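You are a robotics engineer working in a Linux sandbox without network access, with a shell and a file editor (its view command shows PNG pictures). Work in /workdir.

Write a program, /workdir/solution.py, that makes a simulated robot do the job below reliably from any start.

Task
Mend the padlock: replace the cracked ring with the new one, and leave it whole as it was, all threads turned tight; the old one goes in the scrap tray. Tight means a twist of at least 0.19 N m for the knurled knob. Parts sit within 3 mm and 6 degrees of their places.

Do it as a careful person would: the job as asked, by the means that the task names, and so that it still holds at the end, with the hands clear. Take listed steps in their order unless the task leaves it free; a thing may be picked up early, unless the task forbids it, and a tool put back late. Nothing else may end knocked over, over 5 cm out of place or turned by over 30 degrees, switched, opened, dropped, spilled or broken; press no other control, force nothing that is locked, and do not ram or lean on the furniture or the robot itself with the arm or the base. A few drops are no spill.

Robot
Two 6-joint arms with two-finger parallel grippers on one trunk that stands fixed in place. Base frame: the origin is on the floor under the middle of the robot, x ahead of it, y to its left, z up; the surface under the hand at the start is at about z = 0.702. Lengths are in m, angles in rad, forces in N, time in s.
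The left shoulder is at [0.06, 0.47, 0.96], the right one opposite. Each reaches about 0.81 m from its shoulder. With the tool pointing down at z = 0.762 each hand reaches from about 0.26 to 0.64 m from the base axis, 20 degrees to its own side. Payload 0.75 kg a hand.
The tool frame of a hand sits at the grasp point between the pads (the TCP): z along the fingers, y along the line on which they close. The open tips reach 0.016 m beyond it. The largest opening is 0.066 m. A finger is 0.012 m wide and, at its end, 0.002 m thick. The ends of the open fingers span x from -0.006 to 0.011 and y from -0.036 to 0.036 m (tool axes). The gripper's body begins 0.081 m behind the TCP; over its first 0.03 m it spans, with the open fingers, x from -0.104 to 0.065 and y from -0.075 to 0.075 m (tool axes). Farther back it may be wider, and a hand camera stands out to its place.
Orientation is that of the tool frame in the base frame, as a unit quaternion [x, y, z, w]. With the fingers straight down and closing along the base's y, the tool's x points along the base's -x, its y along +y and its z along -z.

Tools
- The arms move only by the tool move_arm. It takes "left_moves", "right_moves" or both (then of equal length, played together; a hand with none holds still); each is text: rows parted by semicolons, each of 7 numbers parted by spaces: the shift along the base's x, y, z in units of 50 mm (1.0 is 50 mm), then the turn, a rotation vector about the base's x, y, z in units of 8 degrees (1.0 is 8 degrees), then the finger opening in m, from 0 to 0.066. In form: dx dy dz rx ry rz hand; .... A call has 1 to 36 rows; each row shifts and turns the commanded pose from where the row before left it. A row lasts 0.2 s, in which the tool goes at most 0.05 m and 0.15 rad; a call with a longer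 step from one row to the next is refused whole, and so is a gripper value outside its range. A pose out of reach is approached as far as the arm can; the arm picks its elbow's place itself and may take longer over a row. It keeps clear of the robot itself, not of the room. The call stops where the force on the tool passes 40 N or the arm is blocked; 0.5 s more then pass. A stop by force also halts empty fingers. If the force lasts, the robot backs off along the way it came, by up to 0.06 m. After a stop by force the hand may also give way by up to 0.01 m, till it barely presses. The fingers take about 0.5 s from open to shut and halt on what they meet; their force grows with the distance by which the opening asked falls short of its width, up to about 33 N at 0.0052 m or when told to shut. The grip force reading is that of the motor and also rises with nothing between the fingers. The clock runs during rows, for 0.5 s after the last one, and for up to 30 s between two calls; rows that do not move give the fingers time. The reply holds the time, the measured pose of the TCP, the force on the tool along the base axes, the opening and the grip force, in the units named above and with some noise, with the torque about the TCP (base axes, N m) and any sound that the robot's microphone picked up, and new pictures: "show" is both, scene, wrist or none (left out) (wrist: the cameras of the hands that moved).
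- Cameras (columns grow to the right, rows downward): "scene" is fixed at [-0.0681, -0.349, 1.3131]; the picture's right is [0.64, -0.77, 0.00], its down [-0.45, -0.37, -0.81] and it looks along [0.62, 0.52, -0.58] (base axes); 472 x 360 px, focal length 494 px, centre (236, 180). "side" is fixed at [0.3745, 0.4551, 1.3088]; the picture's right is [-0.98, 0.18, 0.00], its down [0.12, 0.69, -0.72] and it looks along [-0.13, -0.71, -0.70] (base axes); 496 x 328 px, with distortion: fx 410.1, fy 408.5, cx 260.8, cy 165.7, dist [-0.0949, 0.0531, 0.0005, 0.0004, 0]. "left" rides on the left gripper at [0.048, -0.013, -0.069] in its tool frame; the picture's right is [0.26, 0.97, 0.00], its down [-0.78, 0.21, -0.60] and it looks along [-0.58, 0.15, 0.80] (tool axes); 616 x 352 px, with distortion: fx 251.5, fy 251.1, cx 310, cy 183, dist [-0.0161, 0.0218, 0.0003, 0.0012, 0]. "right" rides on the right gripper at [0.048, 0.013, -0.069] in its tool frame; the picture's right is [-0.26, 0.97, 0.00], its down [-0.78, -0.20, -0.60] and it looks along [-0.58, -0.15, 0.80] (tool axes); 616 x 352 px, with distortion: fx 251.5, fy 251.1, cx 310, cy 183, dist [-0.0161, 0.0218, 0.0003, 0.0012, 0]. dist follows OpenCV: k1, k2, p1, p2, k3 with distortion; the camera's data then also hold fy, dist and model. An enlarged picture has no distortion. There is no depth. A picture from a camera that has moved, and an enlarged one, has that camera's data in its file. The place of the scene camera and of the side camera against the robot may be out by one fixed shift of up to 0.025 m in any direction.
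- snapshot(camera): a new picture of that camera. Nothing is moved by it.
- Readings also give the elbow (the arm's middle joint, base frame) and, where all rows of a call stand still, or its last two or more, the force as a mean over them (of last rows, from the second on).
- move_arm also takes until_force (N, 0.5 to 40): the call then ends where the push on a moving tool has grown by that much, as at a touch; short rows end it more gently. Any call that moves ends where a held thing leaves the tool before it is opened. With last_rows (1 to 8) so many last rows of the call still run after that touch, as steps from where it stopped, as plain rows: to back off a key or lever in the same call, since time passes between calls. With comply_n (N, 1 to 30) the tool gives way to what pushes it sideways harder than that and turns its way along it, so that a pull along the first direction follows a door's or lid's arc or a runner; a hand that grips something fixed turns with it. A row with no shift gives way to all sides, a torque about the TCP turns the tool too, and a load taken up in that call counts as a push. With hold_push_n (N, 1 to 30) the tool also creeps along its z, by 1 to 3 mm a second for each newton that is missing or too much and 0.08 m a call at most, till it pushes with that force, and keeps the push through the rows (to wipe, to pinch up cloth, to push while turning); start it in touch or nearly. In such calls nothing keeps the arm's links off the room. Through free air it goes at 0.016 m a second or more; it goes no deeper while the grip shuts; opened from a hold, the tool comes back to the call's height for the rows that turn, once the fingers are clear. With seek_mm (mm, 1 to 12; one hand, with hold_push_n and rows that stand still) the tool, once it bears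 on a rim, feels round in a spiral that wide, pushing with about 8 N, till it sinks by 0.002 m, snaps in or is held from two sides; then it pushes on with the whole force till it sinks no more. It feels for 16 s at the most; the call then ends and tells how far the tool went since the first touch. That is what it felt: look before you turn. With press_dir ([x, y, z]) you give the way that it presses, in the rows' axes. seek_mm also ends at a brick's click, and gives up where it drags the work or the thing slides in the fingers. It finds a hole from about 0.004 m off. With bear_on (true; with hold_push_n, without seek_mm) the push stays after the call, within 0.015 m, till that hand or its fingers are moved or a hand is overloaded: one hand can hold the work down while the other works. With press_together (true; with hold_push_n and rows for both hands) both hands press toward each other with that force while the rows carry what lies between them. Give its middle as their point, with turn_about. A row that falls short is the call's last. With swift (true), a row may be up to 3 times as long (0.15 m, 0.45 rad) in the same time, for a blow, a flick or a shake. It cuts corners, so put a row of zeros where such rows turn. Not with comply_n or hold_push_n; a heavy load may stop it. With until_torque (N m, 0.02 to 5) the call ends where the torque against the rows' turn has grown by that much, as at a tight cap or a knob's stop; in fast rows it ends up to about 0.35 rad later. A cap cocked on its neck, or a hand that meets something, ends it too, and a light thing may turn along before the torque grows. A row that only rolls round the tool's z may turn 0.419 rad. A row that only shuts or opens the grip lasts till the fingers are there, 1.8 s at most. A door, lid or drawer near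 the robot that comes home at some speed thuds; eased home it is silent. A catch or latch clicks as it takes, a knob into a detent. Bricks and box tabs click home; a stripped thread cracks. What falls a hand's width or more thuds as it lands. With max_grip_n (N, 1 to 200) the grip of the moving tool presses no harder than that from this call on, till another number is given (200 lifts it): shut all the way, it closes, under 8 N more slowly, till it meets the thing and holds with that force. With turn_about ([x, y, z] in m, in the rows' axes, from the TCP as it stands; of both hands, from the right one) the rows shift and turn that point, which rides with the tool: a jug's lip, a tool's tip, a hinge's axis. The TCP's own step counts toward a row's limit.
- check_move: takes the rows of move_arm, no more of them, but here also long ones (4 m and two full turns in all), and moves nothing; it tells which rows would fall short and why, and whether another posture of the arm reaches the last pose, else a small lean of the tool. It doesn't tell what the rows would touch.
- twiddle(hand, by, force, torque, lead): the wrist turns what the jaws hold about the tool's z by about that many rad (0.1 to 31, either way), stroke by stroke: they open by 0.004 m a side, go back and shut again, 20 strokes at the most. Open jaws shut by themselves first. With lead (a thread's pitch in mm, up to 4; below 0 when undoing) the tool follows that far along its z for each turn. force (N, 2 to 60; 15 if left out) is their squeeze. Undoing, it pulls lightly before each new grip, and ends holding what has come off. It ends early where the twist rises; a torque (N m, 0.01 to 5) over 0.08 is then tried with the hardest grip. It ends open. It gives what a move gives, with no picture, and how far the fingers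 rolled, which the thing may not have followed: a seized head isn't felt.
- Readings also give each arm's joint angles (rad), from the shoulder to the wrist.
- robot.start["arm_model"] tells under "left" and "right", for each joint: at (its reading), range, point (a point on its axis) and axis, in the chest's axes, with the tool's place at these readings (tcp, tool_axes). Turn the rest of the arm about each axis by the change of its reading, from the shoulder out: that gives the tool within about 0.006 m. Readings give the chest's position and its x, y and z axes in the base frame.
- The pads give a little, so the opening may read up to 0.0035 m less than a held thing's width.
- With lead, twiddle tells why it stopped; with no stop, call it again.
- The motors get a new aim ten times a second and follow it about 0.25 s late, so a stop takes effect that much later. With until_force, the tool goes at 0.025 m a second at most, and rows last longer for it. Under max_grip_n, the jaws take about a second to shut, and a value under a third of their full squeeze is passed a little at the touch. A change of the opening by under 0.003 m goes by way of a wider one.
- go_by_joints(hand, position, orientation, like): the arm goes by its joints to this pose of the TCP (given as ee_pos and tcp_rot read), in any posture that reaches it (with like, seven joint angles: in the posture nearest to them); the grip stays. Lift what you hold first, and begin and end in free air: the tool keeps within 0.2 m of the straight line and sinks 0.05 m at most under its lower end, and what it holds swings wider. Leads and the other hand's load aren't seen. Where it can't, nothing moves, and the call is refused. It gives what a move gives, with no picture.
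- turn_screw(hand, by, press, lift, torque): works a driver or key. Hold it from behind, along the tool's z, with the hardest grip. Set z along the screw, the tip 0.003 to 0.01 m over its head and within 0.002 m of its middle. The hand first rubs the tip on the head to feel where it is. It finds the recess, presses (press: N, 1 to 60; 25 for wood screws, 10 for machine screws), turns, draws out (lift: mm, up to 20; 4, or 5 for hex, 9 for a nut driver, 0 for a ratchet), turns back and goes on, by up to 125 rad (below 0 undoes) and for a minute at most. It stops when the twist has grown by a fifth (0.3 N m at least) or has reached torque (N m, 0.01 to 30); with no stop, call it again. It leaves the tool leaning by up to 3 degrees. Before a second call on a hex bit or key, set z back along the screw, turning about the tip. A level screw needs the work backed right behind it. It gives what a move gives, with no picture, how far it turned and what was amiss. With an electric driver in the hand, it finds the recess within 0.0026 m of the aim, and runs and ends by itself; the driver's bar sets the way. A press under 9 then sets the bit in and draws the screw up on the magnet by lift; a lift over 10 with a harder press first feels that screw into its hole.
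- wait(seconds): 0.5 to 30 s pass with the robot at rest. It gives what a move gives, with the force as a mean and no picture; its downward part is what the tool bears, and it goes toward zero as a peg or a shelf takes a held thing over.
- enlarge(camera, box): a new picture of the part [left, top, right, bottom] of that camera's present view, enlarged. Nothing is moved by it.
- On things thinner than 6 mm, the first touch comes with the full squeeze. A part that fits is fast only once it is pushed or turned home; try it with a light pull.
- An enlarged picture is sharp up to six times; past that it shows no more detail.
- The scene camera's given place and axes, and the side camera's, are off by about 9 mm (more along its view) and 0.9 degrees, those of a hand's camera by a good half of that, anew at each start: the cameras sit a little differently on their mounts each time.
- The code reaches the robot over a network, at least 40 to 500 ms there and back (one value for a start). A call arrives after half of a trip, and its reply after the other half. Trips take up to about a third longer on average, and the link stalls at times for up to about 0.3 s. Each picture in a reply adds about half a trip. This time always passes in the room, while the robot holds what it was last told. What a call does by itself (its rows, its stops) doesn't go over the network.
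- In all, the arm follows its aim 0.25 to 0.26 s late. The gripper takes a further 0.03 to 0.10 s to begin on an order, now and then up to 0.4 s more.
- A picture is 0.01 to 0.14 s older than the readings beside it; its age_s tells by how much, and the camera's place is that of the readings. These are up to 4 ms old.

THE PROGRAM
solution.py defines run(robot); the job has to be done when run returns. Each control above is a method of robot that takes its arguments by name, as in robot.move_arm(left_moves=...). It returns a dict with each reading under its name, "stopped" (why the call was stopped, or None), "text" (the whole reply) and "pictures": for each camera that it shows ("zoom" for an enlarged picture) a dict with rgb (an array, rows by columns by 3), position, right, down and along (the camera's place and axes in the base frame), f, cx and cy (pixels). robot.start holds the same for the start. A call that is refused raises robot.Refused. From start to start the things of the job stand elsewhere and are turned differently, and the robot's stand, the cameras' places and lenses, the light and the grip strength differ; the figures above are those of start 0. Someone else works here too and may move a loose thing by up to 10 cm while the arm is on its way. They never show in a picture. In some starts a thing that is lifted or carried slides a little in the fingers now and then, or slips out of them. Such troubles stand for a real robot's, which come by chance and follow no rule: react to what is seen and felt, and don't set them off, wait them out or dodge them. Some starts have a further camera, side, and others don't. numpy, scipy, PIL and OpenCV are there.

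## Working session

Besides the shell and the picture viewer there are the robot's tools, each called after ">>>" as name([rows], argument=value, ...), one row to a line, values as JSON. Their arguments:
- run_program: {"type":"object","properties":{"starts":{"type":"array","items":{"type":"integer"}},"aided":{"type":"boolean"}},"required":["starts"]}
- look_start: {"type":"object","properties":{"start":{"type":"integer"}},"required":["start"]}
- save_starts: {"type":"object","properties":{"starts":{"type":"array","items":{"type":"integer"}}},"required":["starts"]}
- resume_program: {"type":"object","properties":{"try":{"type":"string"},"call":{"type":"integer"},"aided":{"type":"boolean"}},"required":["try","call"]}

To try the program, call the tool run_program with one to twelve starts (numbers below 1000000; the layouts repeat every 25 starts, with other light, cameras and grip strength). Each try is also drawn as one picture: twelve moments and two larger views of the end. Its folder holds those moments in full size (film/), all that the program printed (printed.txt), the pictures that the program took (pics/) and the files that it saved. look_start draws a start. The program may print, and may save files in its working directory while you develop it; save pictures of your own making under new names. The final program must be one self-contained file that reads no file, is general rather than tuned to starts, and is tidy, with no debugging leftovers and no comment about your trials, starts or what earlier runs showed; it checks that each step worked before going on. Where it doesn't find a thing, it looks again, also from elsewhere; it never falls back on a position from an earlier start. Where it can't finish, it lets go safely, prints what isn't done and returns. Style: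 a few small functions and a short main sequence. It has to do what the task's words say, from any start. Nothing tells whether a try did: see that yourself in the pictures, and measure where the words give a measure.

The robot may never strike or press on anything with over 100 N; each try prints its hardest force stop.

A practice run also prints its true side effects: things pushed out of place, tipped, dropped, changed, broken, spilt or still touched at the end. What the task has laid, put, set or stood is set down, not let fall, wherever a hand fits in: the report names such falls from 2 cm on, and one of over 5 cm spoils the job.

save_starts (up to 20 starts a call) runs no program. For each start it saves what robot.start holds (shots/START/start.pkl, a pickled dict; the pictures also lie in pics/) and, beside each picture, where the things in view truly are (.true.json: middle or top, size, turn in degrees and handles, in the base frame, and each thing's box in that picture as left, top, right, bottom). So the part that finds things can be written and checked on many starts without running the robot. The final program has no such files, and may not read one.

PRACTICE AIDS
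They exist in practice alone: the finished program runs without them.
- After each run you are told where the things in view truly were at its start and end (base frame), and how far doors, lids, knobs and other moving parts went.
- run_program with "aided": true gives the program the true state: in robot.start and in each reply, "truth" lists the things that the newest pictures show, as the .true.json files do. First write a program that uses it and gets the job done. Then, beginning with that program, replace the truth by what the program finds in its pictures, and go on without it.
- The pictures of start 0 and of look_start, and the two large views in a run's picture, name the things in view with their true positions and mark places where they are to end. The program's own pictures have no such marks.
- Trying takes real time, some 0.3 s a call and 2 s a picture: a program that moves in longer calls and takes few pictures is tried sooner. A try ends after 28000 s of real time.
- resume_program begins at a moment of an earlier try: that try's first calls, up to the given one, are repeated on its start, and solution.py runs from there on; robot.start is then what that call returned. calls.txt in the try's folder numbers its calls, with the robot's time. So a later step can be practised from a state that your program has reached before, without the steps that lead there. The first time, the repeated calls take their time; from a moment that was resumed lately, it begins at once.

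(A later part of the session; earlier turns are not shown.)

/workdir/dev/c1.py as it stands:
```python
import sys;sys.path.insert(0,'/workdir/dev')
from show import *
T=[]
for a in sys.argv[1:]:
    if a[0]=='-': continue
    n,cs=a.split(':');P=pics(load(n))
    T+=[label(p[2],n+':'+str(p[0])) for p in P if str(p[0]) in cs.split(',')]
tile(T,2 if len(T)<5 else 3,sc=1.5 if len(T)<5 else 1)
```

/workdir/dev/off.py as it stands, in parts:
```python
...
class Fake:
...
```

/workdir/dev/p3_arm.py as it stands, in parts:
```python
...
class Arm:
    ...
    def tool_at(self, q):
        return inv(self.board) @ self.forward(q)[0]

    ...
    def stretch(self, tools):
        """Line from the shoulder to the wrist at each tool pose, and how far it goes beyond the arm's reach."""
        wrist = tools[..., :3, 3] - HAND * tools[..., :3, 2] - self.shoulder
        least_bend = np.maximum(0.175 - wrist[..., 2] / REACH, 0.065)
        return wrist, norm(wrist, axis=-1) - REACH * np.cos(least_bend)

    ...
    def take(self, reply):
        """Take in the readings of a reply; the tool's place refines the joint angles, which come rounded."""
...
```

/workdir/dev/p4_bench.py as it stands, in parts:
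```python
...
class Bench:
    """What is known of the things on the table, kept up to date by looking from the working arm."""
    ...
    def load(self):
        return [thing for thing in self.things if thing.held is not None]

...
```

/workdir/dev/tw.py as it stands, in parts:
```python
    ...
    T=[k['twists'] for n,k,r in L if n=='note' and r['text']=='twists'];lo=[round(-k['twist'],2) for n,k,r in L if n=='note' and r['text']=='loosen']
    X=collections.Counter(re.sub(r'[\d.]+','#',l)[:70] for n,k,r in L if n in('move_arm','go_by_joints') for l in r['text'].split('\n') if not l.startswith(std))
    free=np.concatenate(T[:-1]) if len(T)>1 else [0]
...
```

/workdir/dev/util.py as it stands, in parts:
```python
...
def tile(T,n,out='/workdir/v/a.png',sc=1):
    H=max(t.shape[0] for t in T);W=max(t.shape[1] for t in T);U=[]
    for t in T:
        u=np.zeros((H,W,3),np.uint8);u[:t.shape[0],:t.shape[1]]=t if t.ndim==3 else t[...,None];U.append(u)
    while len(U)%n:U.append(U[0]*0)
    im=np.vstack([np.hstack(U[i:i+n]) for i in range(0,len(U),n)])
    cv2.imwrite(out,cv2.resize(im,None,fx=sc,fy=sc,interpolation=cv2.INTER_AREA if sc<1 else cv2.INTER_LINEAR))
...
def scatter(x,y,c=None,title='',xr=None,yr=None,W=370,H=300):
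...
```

```bash
cd /workdir; export OMP_NUM_THREADS=1; f(){ python3 dev/log.py $1 $2 $3 -m | grep -v '# follow\|# learn\|frame T' | sed 's/move_arm //; s/  */ /g' | cut -c1-120; }; f 027.101 207 227; echo; f 027.109 249 259; echo; f 027.110 215 230; python3 dev/c1.py 027.101:227,228 027.109:259,260 027.110:230,231 -n
```

```text
207 350.6 r [0.4215, 0.003, 0.8125] F [-2.9, -4.3, 0.4] M [0.02, 0.0, -0.02] g 0.0329 33.1 j3 0.49 j6 -2.45 
207 # settle miss=[-0.3 0. 0. ][ 0.9 -1. -0.2]
208 351.7 r [0.4227, 0.0047, 0.8114] F [-1.8, -2.0, 1.0] M [-0.08, 0.02, 0.03] g 0.0329 32.8 j3 0.48 j6 -2.44 
208 # lower miss=[-1.5 -1.6 -1.5][ 0.5 -0.7 0.2] pull=-1
209 352.8 r [0.4224, 0.0035, 0.8044] F [1.7, 1.1, -0.6] M [-0.01, 0.03, -0.02] g 0.0329 32.8 j3 0.49 j6 -2.45 
209 # lower miss=[-1.2 -0.5 1.4][ 0.9 -1. -0.1] pull=0.6
210 353.9 r [0.4228, 0.004, 0.8023] F [-0.2, 0.2, 0.7] M [-0.03, 0.0, 0.0] g 0.0329 32.4 j3 0.49 j6 -2.45 
210 # lower miss=[-1.6 -1. -0.5][ 0.7 -0.8 -0.1] pull=-0.7
211 355.0 r [0.4213, 0.0032, 0.797] F [-3.8, -4.6, 1.0] M [-0.02, -0.02, -0.02] g 0.0329 32.7 j3 0.49 j6 -2.45 
211 # lower miss=[-0.1 -0.2 0.8][ 1.1 -1.3 -0.1] pull=-1
212 356.1 r [0.4217, 0.0039, 0.7944] F [-2.8, -2.0, 0.5] M [-0.06, 0.01, 0.04] g 0.0329 32.5 j3 0.45 j6 -2.44 
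212 # lower miss=[-0.5 -0.8 -0.6][ 1.3 -1.5 0.1] pull=-0.5
213 357.2 r [0.4223, 0.004, 0.7908] F [-0.7, 1.5, 1.0] M [-0.01, 0.06, 0.0] g 0.0329 33.2 j3 0.43 j6 -2.44 
213 # lower miss=[-1.1 -0.9 -1. ][ 1.5 -1.5 0.1] pull=-1
214 358.3 r [0.4223, 0.0041, 0.7907] F [-3.5, -4.0, 3.3] M [-0.05, 0.05, 0.02] g 0.0329 33.2 j3 0.43 j6 -2.44 
214 # lower miss=[-1.1 -1. -4.9][ 1.5 -1.5 0.1] pull=-3.3
214 # lowered miss=[ -1.1 -1. -11.4][ 1.5 -1.5 0.1]
215 362.3 r [0.4252, 0.0053, 0.7987] F [-6.8, -6.7, 1.9] M [0.0, -0.05, 0.0] g 0.0329 32.8 j3 0.38 j6 -2.44 
216 363.4 r [0.4226, 0.004, 0.7948] F [-0.4, -1.3, 0.3] M [0.01, -0.01, -0.02] g 0.0329 33.1 j3 0.39 j6 -2.45 
216 # lower miss=[-1.3 -0.8 -1. ][ 1.5 -1.9 -0. ] pull=-0.3
217 364.5 r [0.4235, 0.0055, 0.7943] F [1.0, 1.4, 0.5] M [-0.04, -0.03, 0.0] g 0.0329 32.6 j3 0.39 j6 -2.45 
217 # lower miss=[-2.2 -2.3 -4.5][ 1.1 -1.6 -0.1] pull=-0.5
218 365.6 r [0.4223, 0.0039, 0.7891] F [-4.5, -4.8, 1.7] M [-0.02, -0.02, 0.02] g 0.0329 33.0 j3 0.41 j6 -2.45 
218 # lower miss=[-1. -0.7 -3.3][ 1.5 -1.9 -0. ] pull=-1.7
219 366.7 r [0.4245, 0.0068, 0.793] F [-0.4, 0.8, 10.2] M [-0.17, 0.07, -0.03] g 0.0329 33.2 j3 0.40 j6 -2.45 
219 # lower miss=[ -3.2 -3.6 -11.1][ 0.7 -1.3 -0. ] pull=-10.2
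219 # lowered miss=[ -3.2 -3.6 -13.6][ 0.7 -1.3 -0. ]
220 370.6 r [0.4241, 0.0049, 0.7916] F [-4.6, -7.3, 4.3] M [-0.04, 0.03, 0.03] g 0.0329 33.3 j3 0.40 j6 -2.45 
221 371.7 r [0.4233, 0.0052, 0.7947] F [-0.3, 0.2, 0.5] M [0.0, -0.01, -0.02] g 0.0329 32.8 j3 0.39 j6 -2.45 
221 # lower miss=[-2. -2. -4.9][ 1. -1.9 0. ] pull=-0.5
222 372.8 r [0.4233, 0.0056, 0.7918] F [1.2, -0.4, 4.0] M [-0.05, 0.05, -0.02] g 0.0329 32.5 j3 0.40 j6 -2.45 
222 # lower miss=[-2. -2.4 -6. ][ 0.9 -1.8 0. ] pull=-4
222 # lowered miss=[ -2. -2.4 -12.5][ 0.9 -1.8 0. ]
223 376.8 r [0.4239, 0.0045, 0.7948] F [-5.2, -6.9, 1.7] M [0.02, -0.01, 0.02] g 0.0329 32.9 j3 0.39 j6 -2.45 
224 378.0 r [0.4235, 0.0046, 0.791] F [2.5, 2.0, 6.7] M [-0.08, 0.03, -0.01] g 0.0329 32.8 j3 0.41 j6 -2.45 
224 # lower miss=[-2.2 -1.4 -1.2][ 0.9 -2.1 0.1] pull=-6.7
225 379.1 r [0.4234, 0.0045, 0.7906] F [1.3, 0.9, 8.4] M [-0.18, 0.08, -0.03] g 0.0329 32.3 j3 0.41 j6 -2.46 
225 # lower miss=[-2.1 -1.3 -4.8][ 0.8 -2.3 -0.2] pull=-8.4
225 # lowered miss=[ -2.1 -1.3 -11.3][ 0.8 -2.3 -0.2]
226 383.1 r [0.4239, 0.004, 0.7917] F [-0.3, -1.3, 5.0] M [-0.08, 0.0, 0.04] g 0.0329 33.3 j3 0.40 j6 -2.46 

249 395.2 l [0.477, 0.1007, 0.8153] F [-0.5, -0.5, -0.6] M [0.03, -0.06, -0.03] g 0.026 32.9 j3 0.96 j6 2.69 
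249 # settle miss=[ 0.2 0.5 -0. ][ 0.3 -0.2 -0. ]
250 396.2 l [0.477, 0.1005, 0.8104] F [-3.2, 2.6, 1.3] M [0.0, 0.02, 0.03] g 0.026 33.2 j3 0.96 j6 2.69 
250 # lower miss=[ 0.2 0.7 -0. ][ 0.3 -0.3 -0. ] pull=-1.3
251 397.2 l [0.4777, 0.1003, 0.8104] F [-2.6, 3.2, 4.5] M [0.04, 0.07, 0.0] g 0.026 32.8 j3 0.96 j6 2.69 
251 # lower miss=[-0.5 0.9 -4. ][ 0.4 -0.2 -0. ] pull=-4.5
251 # lowered miss=[-0.5 0.9 -2.5][ 0.4 -0.2 -0. ]
252 401.0 l [0.4788, 0.0989, 0.8104] F [-0.4, 0.3, 7.7] M [0.08, 0.12, 0.01] g 0.026 32.8 j3 0.95 j6 2.69 
253 401.9 l [0.4787, 0.0993, 0.8104] F [-1.0, 0.9, 4.8] M [0.01, 0.04, -0.02] g 0.026 32.9 j3 0.95 j6 2.69 
253 # lower miss=[-1.5 1.9 -4. ][ 0.4 -0.1 -0.1] pull=-4.8
253 # lowered miss=[-1.5 1.9 -2.5][ 0.4 -0.1 -0.1]
254 405.7 l [0.4785, 0.0988, 0.8101] F [-1.3, 0.4, 6.9] M [-0.06, 0.02, 0.03] g 0.026 32.9 j3 0.94 j6 2.70 
255 406.7 l [0.4784, 0.099, 0.8102] F [0.1, 0.8, 5.0] M [0.02, 0.03, 0.06] g 0.026 33.5 j3 0.93 j6 2.69 
255 # lower miss=[-1.2 2.2 -3.8][-0. -0.4 0.2] pull=-5
255 # lowered miss=[-1.2 2.2 -2.3][-0. -0.4 0.2]
256 410.5 l [0.4793, 0.0985, 0.8099] F [-0.3, 0.4, 6.2] M [-0.08, 0.02, 0.03] g 0.026 33.1 j3 0.93 j6 2.68 
257 411.4 l [0.4783, 0.0996, 0.81] F [-2.0, 1.0, 2.9] M [-0.04, -0.06, -0.03] g 0.026 33.0 j3 0.92 j6 2.69 
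257 # lower miss=[-1.1 1.6 -3.6][-0.3 -0.8 0.2] pull=-2.9
257 # lowered miss=[-1.1 1.6 -2.1][-0.3 -0.8 0.2]
258 415.2 l [0.4768, 0.101, 0.8077] F [-2.5, 1.7, 6.8] M [0.04, -0.1, 0.0] g 0.026 32.9 j3 0.92 j6 2.70 

215 393.5 l [0.4443, 0.0955, 0.8211] F [1.8, -2.7, -1.8] M [0.05, 0.0, 0.01] g 0.0355 33.2 j3 1.16 j6 0.73 
215 # settle miss=[-0.5 0.7 -0. ][ 0.1 0.2 -0.1]
216 394.8 l [0.4443, 0.0965, 0.8206] F [-1.2, 0.9, -0.5] M [-0.03, 0.01, 0.01] g 0.0355 33.0 j3 1.16 j6 0.73 
216 # lower miss=[-0.5 -0.3 -2.1][-0.1 0.2 -0. ] pull=0.5
217 396.0 l [0.4458, 0.0949, 0.8181] F [0.4, 0.1, 0.4] M [0.03, 0.01, 0.05] g 0.0355 33.3 j3 1.16 j6 0.73 
217 # lower miss=[-1.9 1.4 -3.5][ 0.3 0.6 -0. ] pull=-0.4
218 397.3 l [0.4437, 0.0957, 0.8121] F [-2.5, 2.6, 0.5] M [0.0, -0.02, -0.02] g 0.0355 32.7 j3 1.16 j6 0.73 
218 # lower miss=[ 0.2 0.4 -1.5][-0.1 -0.2 -0.1] pull=-0.5
219 398.5 l [0.4447, 0.0953, 0.8122] F [-2.4, 2.4, 5.6] M [0.08, 0.2, -0.07] g 0.0355 32.5 j3 1.16 j6 0.73 
219 # lower miss=[-0.8 0.9 -5.7][-0.1 0.1 0. ] pull=-5.6
219 # lowered miss=[ -0.8 0.9 -16.2][-0.1 0.1 0. ]
220 402.6 l [0.4467, 0.0946, 0.8115] F [-1.6, 2.2, 4.9] M [0.04, 0.18, -0.03] g 0.0355 33.0 j3 1.16 j6 0.74 
221 403.8 l [0.4464, 0.0947, 0.8116] F [-0.1, 1.4, 3.6] M [0.01, 0.01, 0.03] g 0.0355 33.6 j3 1.16 j6 0.73 
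221 # lower miss=[-2.4 1.5 -5. ][ 0.3 0.1 -0.1] pull=-3.6
221 # lowered miss=[ -2.4 1.5 -15.5][ 0.3 0.1 -0.1]
222 407.9 l [0.446, 0.095, 0.8109] F [-0.1, 0.6, 5.7] M [0.0, 0.12, -0.01] g 0.0355 33.1 j3 1.15 j6 0.72 
223 409.2 l [0.4452, 0.0957, 0.8108] F [-1.0, 2.5, 0.6] M [-0.02, -0.02, 0.03] g 0.0355 33.6 j3 1.15 j6 0.72 
223 # lower miss=[-1.2 0.4 -4.1][ 0.2 -0.8 0.1] pull=-0.6
224 410.4 l [0.4456, 0.0953, 0.8106] F [-1.9, 2.8, 6.1] M [0.12, 0.18, 0.0] g 0.0355 32.6 j3 1.15 j6 0.72 
224 # lower miss=[-1.6 0.7 -7.9][ 0.3 -0.9 -0. ] pull=-6.1
224 # lowered miss=[ -1.6 0.7 -14.4][ 0.3 -0.9 -0. ]
225 414.5 l [0.4471, 0.0962, 0.8045] F [-0.3, -0.4, -0.7] M [0.04, 0.04, -0.04] g 0.0355 33.1 j3 1.15 j6 0.72 
226 415.8 l [0.4464, 0.0963, 0.8045] F [0.5, 1.0, -1.3] M [0.0, -0.06, 0.04] g 0.0355 33.2 j3 1.15 j6 0.71 
226 # lower miss=[-2.2 -0.3 -1.6][ 0.7 -1.6 -0.1] pull=1.3
227 417.1 l [0.447, 0.0969, 0.803] F [-0.1, 2.2, 1.3] M [0.11, -0.01, 0.07] g 0.0355 32.6 j3 1.15 j6 0.71 
227 # lower miss=[-2.8 -1. -4.1][ 0.8 -1.6 -0.2] pull=-1.3
228 418.4 l [0.4471, 0.0964, 0.8025] F [-2.6, 3.0, 4.6] M [0.1, 0.0, 0.04] g 0.0355 33.5 j3 1.15 j6 0.70 
228 # lower miss=[-2.8 -0.5 -7.5][ 1.2 -2. -0.1] pull=-4.6
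228 # lowered miss=[-2.8 -0.5 -6. ][ 1.2 -2. -0.1]
229 422.4 l [0.4482, 0.0964, 0.7983] F [0.3, 1.7, 2.2] M [0.01, -0.11, 0.05] g 0.0355 32.5 j3 1.14 j6 0.69 
```

View /workdir/v/a.png

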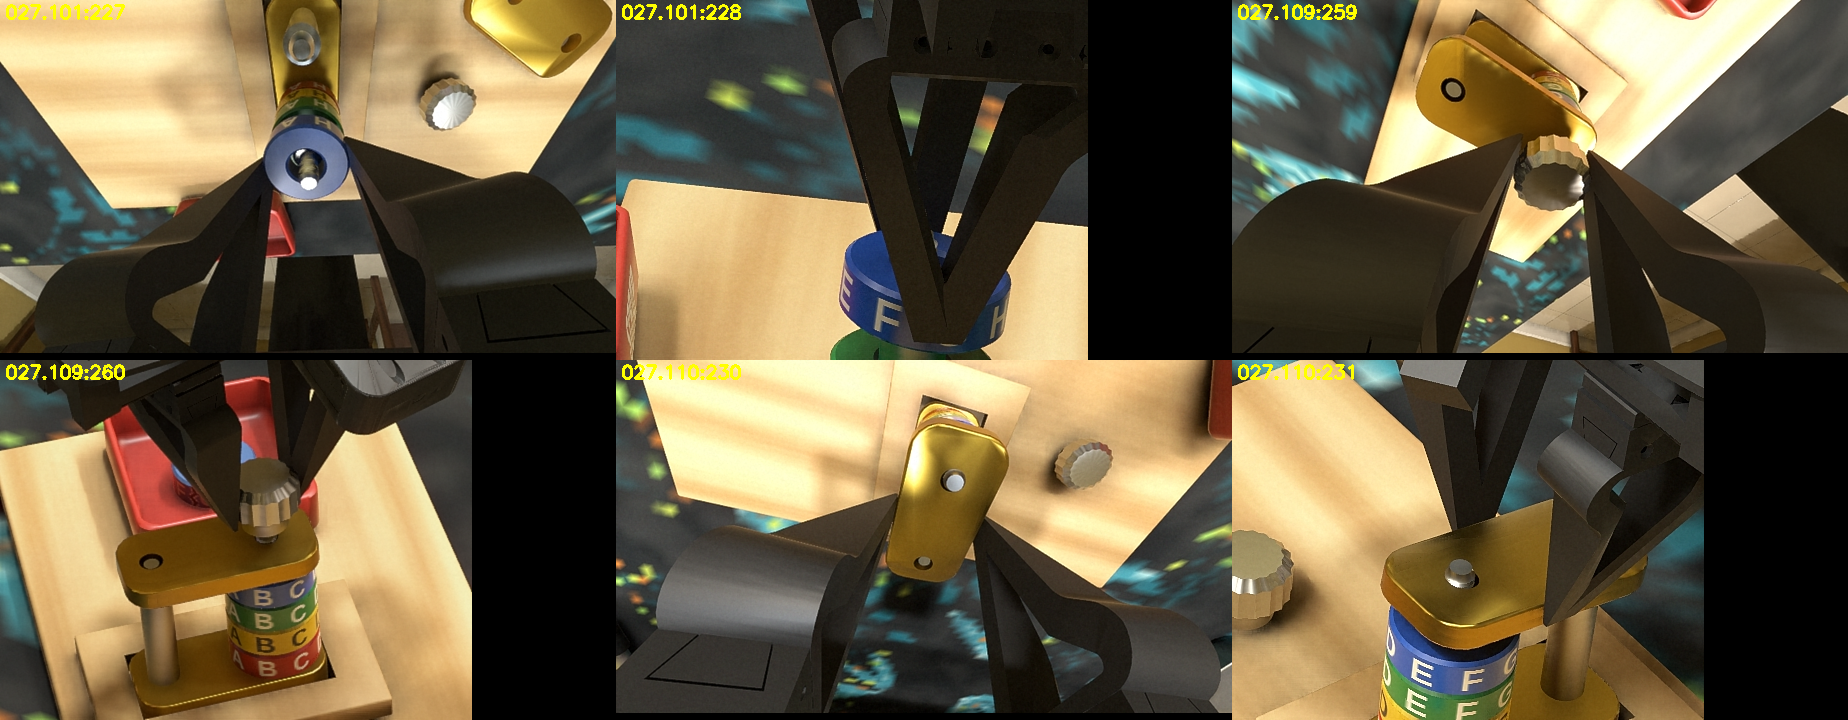

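```bash
cd /workdir; export OMP_NUM_THREADS=1; cat > dev/ov.py <<'E'
exec(open('/workdir/dev/off.py').read())
R=[]
for name in sys.argv[1:]:
    L=load(name);b=Bench(Fake(L[0][2]));c=0
    for n,k,r in L[1:]:
        if n not in('note','dots'): c+=1
        if n=='move_arm': a=b.arms['right_moves' in k];a.take(r);rows=list(k.values())[0].count(';')+1;txt='reach' in r['text']
        if n=='note' and r['text']=='follow' and a.pull>-2.5 and a.pull<4:
            w,o=a.stretch(a.tool);w2,o2=a.stretch(a.tool_at(a.read+k['err']+k['sag']))
            R.append((o*1000,k['miss'][2]*1000,a.read[2],w[2]*1000,o2*1000,rows,a.read[1],txt));
            if k['miss'][2]<-.005: print(name,c,np.round(R[-1],2))
R=np.array(R);m=R[:,0]>-40
tile([scatter(R[m,0],R[m,1],R[m,3]/100,'z miss vs over (read)',W=600,H=400),scatter(R[m,4],R[m,1],R[m,3]/100,'z miss vs over (aim)',W=600,H=400),scatter(R[m,6],R[m,1],R[m,3]/100,'z miss vs shoulder',W=600,H=400)],3)
E
python3 dev/ov.py 027.101 027.111 027.108 027.106 026.18 026.11 026.23 024.20 024.21
```

```text
027.101 45 [ 1.53 -5.93  0.37 81.6   0.19  2.    1.15  0.  ]
027.101 122 [-6.2  -6.58  0.58 54.12 -7.98  2.    1.1   0.  ]
027.101 146 [-6.19 -7.5   0.58 52.05 -8.78  2.    1.1   0.  ]
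027.101 155 [-41.59  -6.62   1.04  -1.15 -41.93   4.     0.96   0.  ]
027.101 229 [-0.02 -7.16  0.45 51.81 -2.55  3.    1.16  0.  ]
027.101 231 [  3.42 -15.32   0.28 109.98   0.75   2.     1.15   0.  ]
027.101 381 [-211.63   -5.97    2.01  -42.49 -209.57   35.      0.6     0.  ]
027.111 123 [-4.22 -6.87  0.53 77.77 -5.51  2.    1.08  0.  ]
027.111 129 [-2.68 -7.01  0.5  61.25 -4.97  2.    1.12  0.  ]
027.111 154 [-35.27  -6.35   0.98   7.26 -39.36   7.     0.97   0.  ]
027.111 267 [-36.99  -5.05   0.95  48.   -38.17   3.     0.92   0.  ]
027.111 336 [-2.04 -7.98  0.48 76.58 -4.08  2.    1.11  0.  ]
027.111 351 [-1.77 -7.57  0.47 81.26 -3.53  2.    1.1   0.  ]
027.111 353 [-1.99 -7.87  0.48 79.36 -3.56  2.    1.1   0.  ]
027.111 356 [-3.34 -6.58  0.53 53.96 -5.82  2.    1.12  0.  ]
027.111 373 [-3.77 -7.05  0.52 72.95 -5.14  2.    1.09  0.  ]
027.111 385 [  3.91  -9.42   0.24 101.43   2.48   2.     1.19   0.  ]
027.108 157 [-106.33   -5.96    1.47   -4.65 -107.68    3.      0.75    0.  ]
027.106 44 [-3.96 -5.14  0.56 42.07 -6.1   2.    1.12  0.  ]
027.106 137 [-125.82   -5.67    1.58   -8.32 -127.04    4.      0.71    0.  ]
027.106 281 [-4.39 -5.08  0.56 48.83 -6.59  2.    1.11  0.  ]
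027.106 292 [-1.39 -7.02  0.46 75.25 -3.4   2.    1.12  0.  ]
026.18 193 [-136.66   -6.35    1.65  -19.84 -135.17    3.      0.7     0.  ]
026.11 255 [-40.08  -5.62   0.98  49.19 -38.46   2.     0.9    0.  ]
026.11 330 [-128.73   -5.27    1.58    7.23 -129.57    2.      0.68    0.  ]
024.21 151 [-102.37   -5.6     1.45   -9.98 -101.7     4.      0.77    0.  ]
024.21 237 [-59.24  -5.07   1.17   0.13 -58.2    3.     0.89   0.  ]
```

View /workdir/v/a.png

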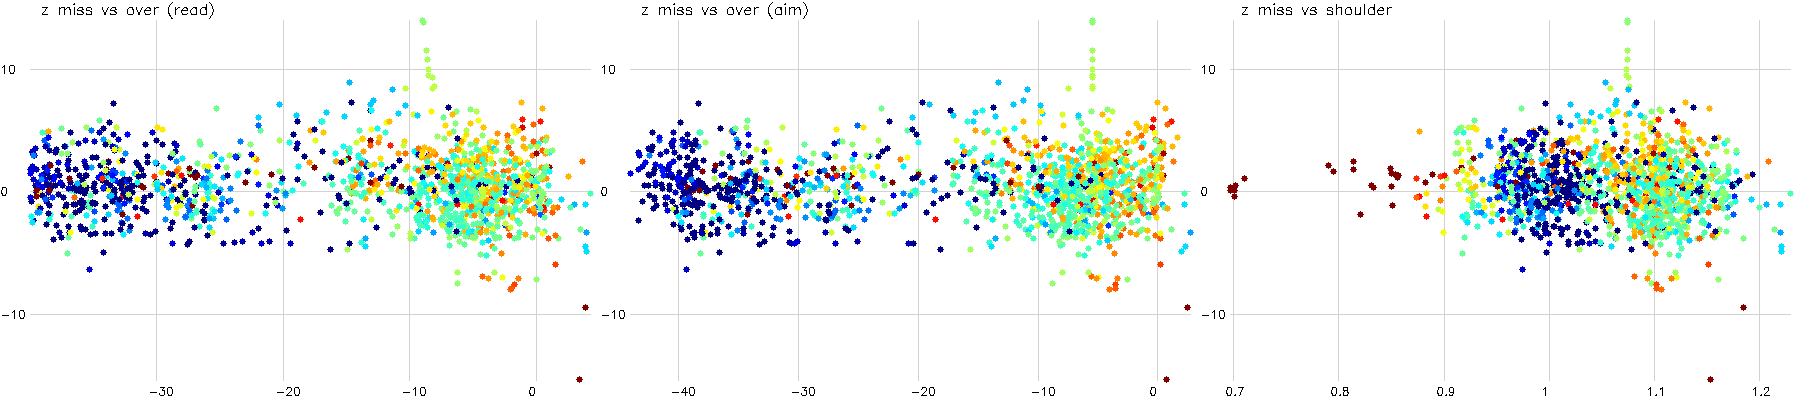

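```bash
cd /workdir; grep -v ' F \[.*[0-9] *$\|settle' /tmp/l100.txt | grep -B5 -A32 -m1 'TROU' | cut -c1-150; echo;  grep -v ' F \[.*[0-9] *$\|settle' /tmp/l101.txt | grep -B3 -A26 -m1 'knob is not wh' | cut -c1-150; grep -A12 'torque grew' /tmp/l108.txt | cut -c1-120 | tail -28
```

```text
132 # pull step=[-0.3 0.2 13.3][-0.1 0.1 0. ] pull=3.3
133 # lifted pull=3.4
134 # inspect thing=end plate step=[0.3 0.1 0.8][-0.6 -0.1 -0.2] share=0.796 T=[ 18.3 0.2 108.5] yaw 1.0 tilt 0.8
134 # held step=[-0.8 -0.1 0.3][ -0.6 -1.4 -179.9]
135 262.4 r [0.4698, -0.1362, 0.7901] F [-1.8, -1.9, 0.7] M [0.01, -0.02, -0.04] g 0.0 25.6 j3 1.19 j6 -0.90 stopped in row 17 (right hand): the held 
135 # TROUBLE why=stopped in row 17 (right hand): the held thing left the tool; the commanded pose is now the measured one
135 # STEP step=set_aside thing=end plate
145 # inspect thing=end plate share=0.7184 T=[ 40. -55.9 10.9] yaw -61.6 tilt 9.4
148 # inspect thing=end plate step=[ 0.4 -0.4 -0.9][-0. 0.1 0.6] share=0.8287 T=[ 40.3 -56.3 10.1] yaw -61.1 tilt 9.4
151 # inspect thing=end plate step=[-0.7 1.2 -0.4][-0. 0.1 -0. ] share=0.818 T=[ 39.6 -55.1 9.7] yaw -61.1 tilt 9.4
155 # inspect thing=end plate step=[ 0.3 -1.1 0.4][-0.3 -0.1 0.7] share=0.8073 T=[ 40. -56.2 10. ] yaw -60.4 tilt 9.1
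159 # inspect thing=end plate step=[-0.3 1.2 0. ][ 0.1 0.2 -0.5] share=0.8225 T=[ 39.7 -55. 10.1] yaw -60.9 tilt 9.3
159 # TROUBLE why=the end plate is not seen clearly
159 # STEP step=set_aside thing=end plate
166 # inspect thing=end plate step=[ 0.5 -1.2 -0.2][ 0. 0.1 -0.2] share=0.8405 T=[ 40.2 -56.2 9.9] yaw -61.2 tilt 9.3
166 # pick T=[ 40.2 -56.2 9.9] yaw -61.2 tilt 9.3 tool=[ 38.5 -55.4 24.2] yaw -61.2 tilt 170.7
170 # closed miss=[-0.1 0.6 1. ][ 0.2 0.4 -0.1] opening=0.0356
171 # pull step=[-0.9 -0.1 11.6][-0.2 0.4 -0.2] pull=3.9
172 # lifted pull=3.2
173 # inspect thing=end plate step=[-0.3 0.8 1. ][-0.8 0. -0.1] share=0.7778 T=[ 40.4 -55.6 61.5] yaw -61.9 tilt 8.2
173 # held step=[-1.7 -0.2 -1.8][ -0.6 -1. -179.8]
174 # set down T=[ 40. -120. 7.] yaw -120.2 tilt 4.7 tool=[ 40.2 -119.2 19.4] yaw -120.0 tilt 175.0
180 # lowered miss=[-0.4 -0.4 -1.5][ 0.1 0.2 -0.3]
184 # inspect thing=end plate step=[-0. 0.2 -0.8][-0.2 0.1 0.1] share=0.7822 T=[ 40.4 -119.3 3.2] yaw -119.8 tilt 0.2
184 # STEP step=set_aside thing=end plate
184 # STEP step=scrap thing=cracked ring
187 # inspect thing=cracked ring step=[-0.4 -0.8 0.5][ 0. -0.1 0.7] share=0.9267 T=[-0.4 -0.8 54.5] yaw 0.7 tilt 0.1
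187 # pick T=[-0.4 -0.8 54.5] yaw 0.7 tilt 0.1 tool=[-1.6 2.5 68. ] yaw -71.3 tilt 179.9
191 # closed miss=[-0.2 0.5 -0.4][ 0.1 0.3 -0.1] opening=0.033
192 # pull step=[ 0. -0.2 9.1][-0.3 0.3 -0. ] pull=1.4
193 # lifted pull=1.6
195 # inspect thing=cracked ring step=[ 0.2 -0. 0.2][-0.5 0.4 -0.1] share=0.8511 T=[-1.1 -0.8 89.2] yaw 0.6 tilt 1.5
195 # held step=[-0.5 -0.2 0.2][ -0.4 0.9 108.2]
197 # inspect thing=scrap tray step=[ 0.5 -0.4 -0.3][-0. -0. 0.] share=0.7149 T=[-17. 103.3 10.7] yaw -151.2 tilt 0.0
197 # set down T=[-17. 103.3 14.7] yaw -47.5 tilt 14.9 tool=[-17.5 102.8 28.7] yaw -120.0 tilt 165.0
202 # lowered miss=[-1.5 -1. -0.8][-0.2 0.6 0. ]
206 # inspect thing=cracked ring step=[-2. -2. 0.1][-0. 0.2 0.7] share=0.9195 T=[-17.3 102.3 9.8] yaw -47.3 tilt 0.2
206 # STEP step=scrap thing=cracked ring

337 # started T=[ 2.5 -0.2 87.3] yaw -96.5 tilt 0.6
340 # STEP step=screw_on thing=knob
342 # inspect thing=knob step=[ 7.2 4.7 -2.4][ 0. -0. -0.] share=0.0662 T=[ 9.7 4.5 84.9] yaw -0.0 tilt 0.0
342 # TROUBLE why=the knob is not where it should be
342 # STEP step=screw_on thing=knob
353 # inspect thing=knob share=0.5833 T=[15.8 7.3 82.6] yaw 111.0 tilt 90.0
357 # inspect thing=knob step=[ 0.6 -0.1 -0. ][-0.1 0.2 0.7] share=0.517 T=[16.4 7.2 82.6] yaw 116.3 tilt 90.2
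360 # inspect thing=knob step=[-0.2 -0.1 0.3][ 0. -0. -0.1] share=0.6089 T=[16.2 7.1 82.9] yaw 116.0 tilt 90.2
360 # pick T=[16.2 7.1 82.9] yaw 116.0 tilt 90.2 tool=[15.9 5.2 93.1] yaw -160.0 tilt 166.7
365 # closed miss=[-0. 0.3 -1.7][-0.3 0.1 -0.3] opening=0.0258
366 # pull step=[-1.9 -2. 0.2][-0.6 0.5 0.1] pull=2
367 # pull step=[-2.4 -2.4 4.2][-0.6 0.6 0.1] pull=2.3
368 # lifted pull=2.4
369 # inspect thing=knob step=[-0. -0.3 1. ][ 0.2 -0.3 -0.6] share=0.5956 T=[ 11.7 2.1 112.9] yaw 139.5 tilt 91.3
369 # held step=[ 0.3 -0.1 2.1][ 4.7 99.7 5.3]
370 # set down T=[ -10. -110. 13.5] yaw 166.7 tilt 89.7 tool=[ -9.7 -109.2 24.6] yaw 75.0 tilt 170.0
376 # lowered miss=[-0.5 -0.7 -2.4][-0.1 0.3 0.3]
380 # inspect thing=knob step=[-7.8 0.6 0.5][ 0. -0. 0.7] share=0.5177 T=[ -17.3 -108.7 14. ] yaw 164.1 tilt 90.0
380 # STEP step=screw_on thing=knob
382 # inspect thing=knob step=[-0.1 -0.4 0.1][ 0. 0. -0.3] share=0.6111 T=[ -17.3 -109.1 14.1] yaw 163.7 tilt 90.0
382 # pick T=[ -17.3 -109.1 14.1] yaw 163.7 tilt 90.0 tool=[ -19.7 -117.4 23.9] yaw -105.7 tilt 135.0
388 # closed miss=[0. 0.3 0.3][-0.2 -0.7 0. ] opening=0.026
389 683.9 r [0.4069, -0.1231, 0.7734] F [-0.4, -1.4, 1.2] M [0.0, -0.02, 0.0] g 0.0 20.3 j3 2.00 j6 -2.32 stopped in row 8 (right hand): the held thin
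389 # TROUBLE why=stopped in row 8 (right hand): the held thing left the tool; the commanded pose is now the measured one
389 # STEP step=screw_on thing=knob
400 # inspect thing=knob share=0.568 T=[ -14.8 -107.8 13.5] yaw 163.1 tilt 90.0
402 # inspect thing=knob step=[-0.6 -0.4 0.1][0. 0. 1.7] share=0.6637 T=[ -15.3 -108.2 13.6] yaw 162.0 tilt 90.0
402 # pick T=[ -15.3 -108.2 13.6] yaw 162.0 tilt 90.0 tool=[ -17.5 -116.5 23.4] yaw -105.4 tilt 135.0
407 # closed miss=[-0.2 -0.2 -1.5][ 0.9 -1.2 0.3] opening=0.0255
408 # lifted pull=3.1
329 530.0 r [0.4759, -0.0506, 0.7979] F [2.6, 1.3, -0.6] M [-0.01, 0.06, -0.07] g 0.0259 33.1 j3 0.61 j6 1.32 stopped in
330 531.0 r [0.4761, -0.0508, 0.7978] F [3.2, 2.02, 1.01] M [0.02, 0.03, -0.06] g 0.0259 32.7 j3 0.61 j6 1.31 
331 532.0 r [0.4759, -0.051, 0.7978] F [1.85, 1.66, 0.59] M [0.0, -0.04, -0.03] g 0.0409 0.0 j3 0.61 j6 1.31 
332 533.4 r [0.4744, -0.0519, 0.8235] F [-0.3, 0.3, -0.8] M [0.02, -0.05, -0.04] g 0.0409 0.1 j3 0.56 j6 1.31 
333 536.2 r [0.4727, -0.0537, 0.8162] F [3.6, 3.7, -1.2] M [-0.04, 0.04, -0.03] g 0.0409 0.0 j3 0.61 j6 -2.56 
334 # inspect thing=knob step=[-0. -0.3 -1. ][0. 0. 0.] share=0.6788 T=[-0.7 -0.7 83. ] yaw 0.0 tilt 0.0
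334 # settle miss=[2.2 3.3 9.4][1.3 0.2 0.2]
335 537.8 r [0.4725, -0.0515, 0.8147] F [2.7, 2.3, 0.2] M [-0.02, 0.0, -0.05] g 0.0409 0.1 j3 0.62 j6 -2.58 
335 # settle miss=[ 2.3 1.1 10.8][ 0.6 0.3 -0.6]
336 539.1 r [0.4706, -0.0515, 0.8139] F [1.3, 1.8, -0.8] M [0.0, -0.02, 0.03] g 0.0409 0.0 j3 0.62 j6 -2.58 
336 # settle miss=[ 4.2 1. 11.5][ 0.5 -0.3 -0.4]
337 540.4 r [0.4701, -0.0522, 0.8154] F [-2.8, -2.0, -0.2] M [-0.04, 0.01, 0.04] g 0.0409 0.0 j3 0.62 j6 -2.57 
337 # settle miss=[ 4.8 1.8 10. ][ 0.7 -0.5 -0.3]
--
371 578.9 r [0.4763, -0.0511, 0.7995] F [1.0, 0.4, 0.5] M [-0.16, 0.15, -0.07] g 0.0255 32.8 j3 0.58 j6 1.45 stopped in 
372 579.9 r [0.4764, -0.0511, 0.7994] F [1.11, 0.98, 1.5] M [-0.15, 0.17, 0.0] g 0.0255 32.8 j3 0.58 j6 1.44 
373 580.9 r [0.4762, -0.0513, 0.7978] F [2.25, 1.97, 0.13] M [0.01, 0.05, 0.02] g 0.0413 0.1 j3 0.59 j6 1.44 
374 582.4 r [0.4749, -0.0516, 0.822] F [1.1, -0.1, -1.9] M [0.02, -0.06, 0.0] g 0.0413 0.1 j3 0.54 j6 1.44 
375 585.3 r [0.4759, -0.0512, 0.8254] F [0.6, 1.0, 0.8] M [0.01, 0.01, -0.03] g 0.0413 0.1 j3 0.51 j6 -2.58 
376 # inspect thing=knob step=[-0.2 -0.1 -1.4][0. 0. 0.] share=0.6776 T=[-0.7 -0.6 82.1] yaw 0.0 tilt 0.0
376 # settle miss=[-1.3 0.9 -0. ][-0.5 -1.7 0.8]
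376 # settle miss=[ -1.3 0.9 -26.3][-0.5 -1.7 0.8]
377 587.1 r [0.4742, -0.0499, 0.7986] F [-0.9, -2.1, 0.3] M [0.01, 0.02, 0.02] g 0.0413 0.2 j3 0.57 j6 -2.59 
377 # settle miss=[ 0.5 -0.5 0. ][ 0.6 -0.4 -0.7]
378 588.1 r [0.4742, -0.0504, 0.7978] F [-2.65, -3.23, 1.36] M [0.13, 0.01, 0.01] g 0.0259 32.8 j3 0.57 j6 -2.59 
378 # closed miss=[ 0.5 -0. 1.6][ 0.7 -0.4 -0.8] opening=0.0259
379 589.1 r [0.4742, -0.0502, 0.7979] F [-3.5, -4.8, -3.4] M [0.15, -0.08, -0.05] g 0.0259 33.2 j3 0.55 j6 -2.59 
```

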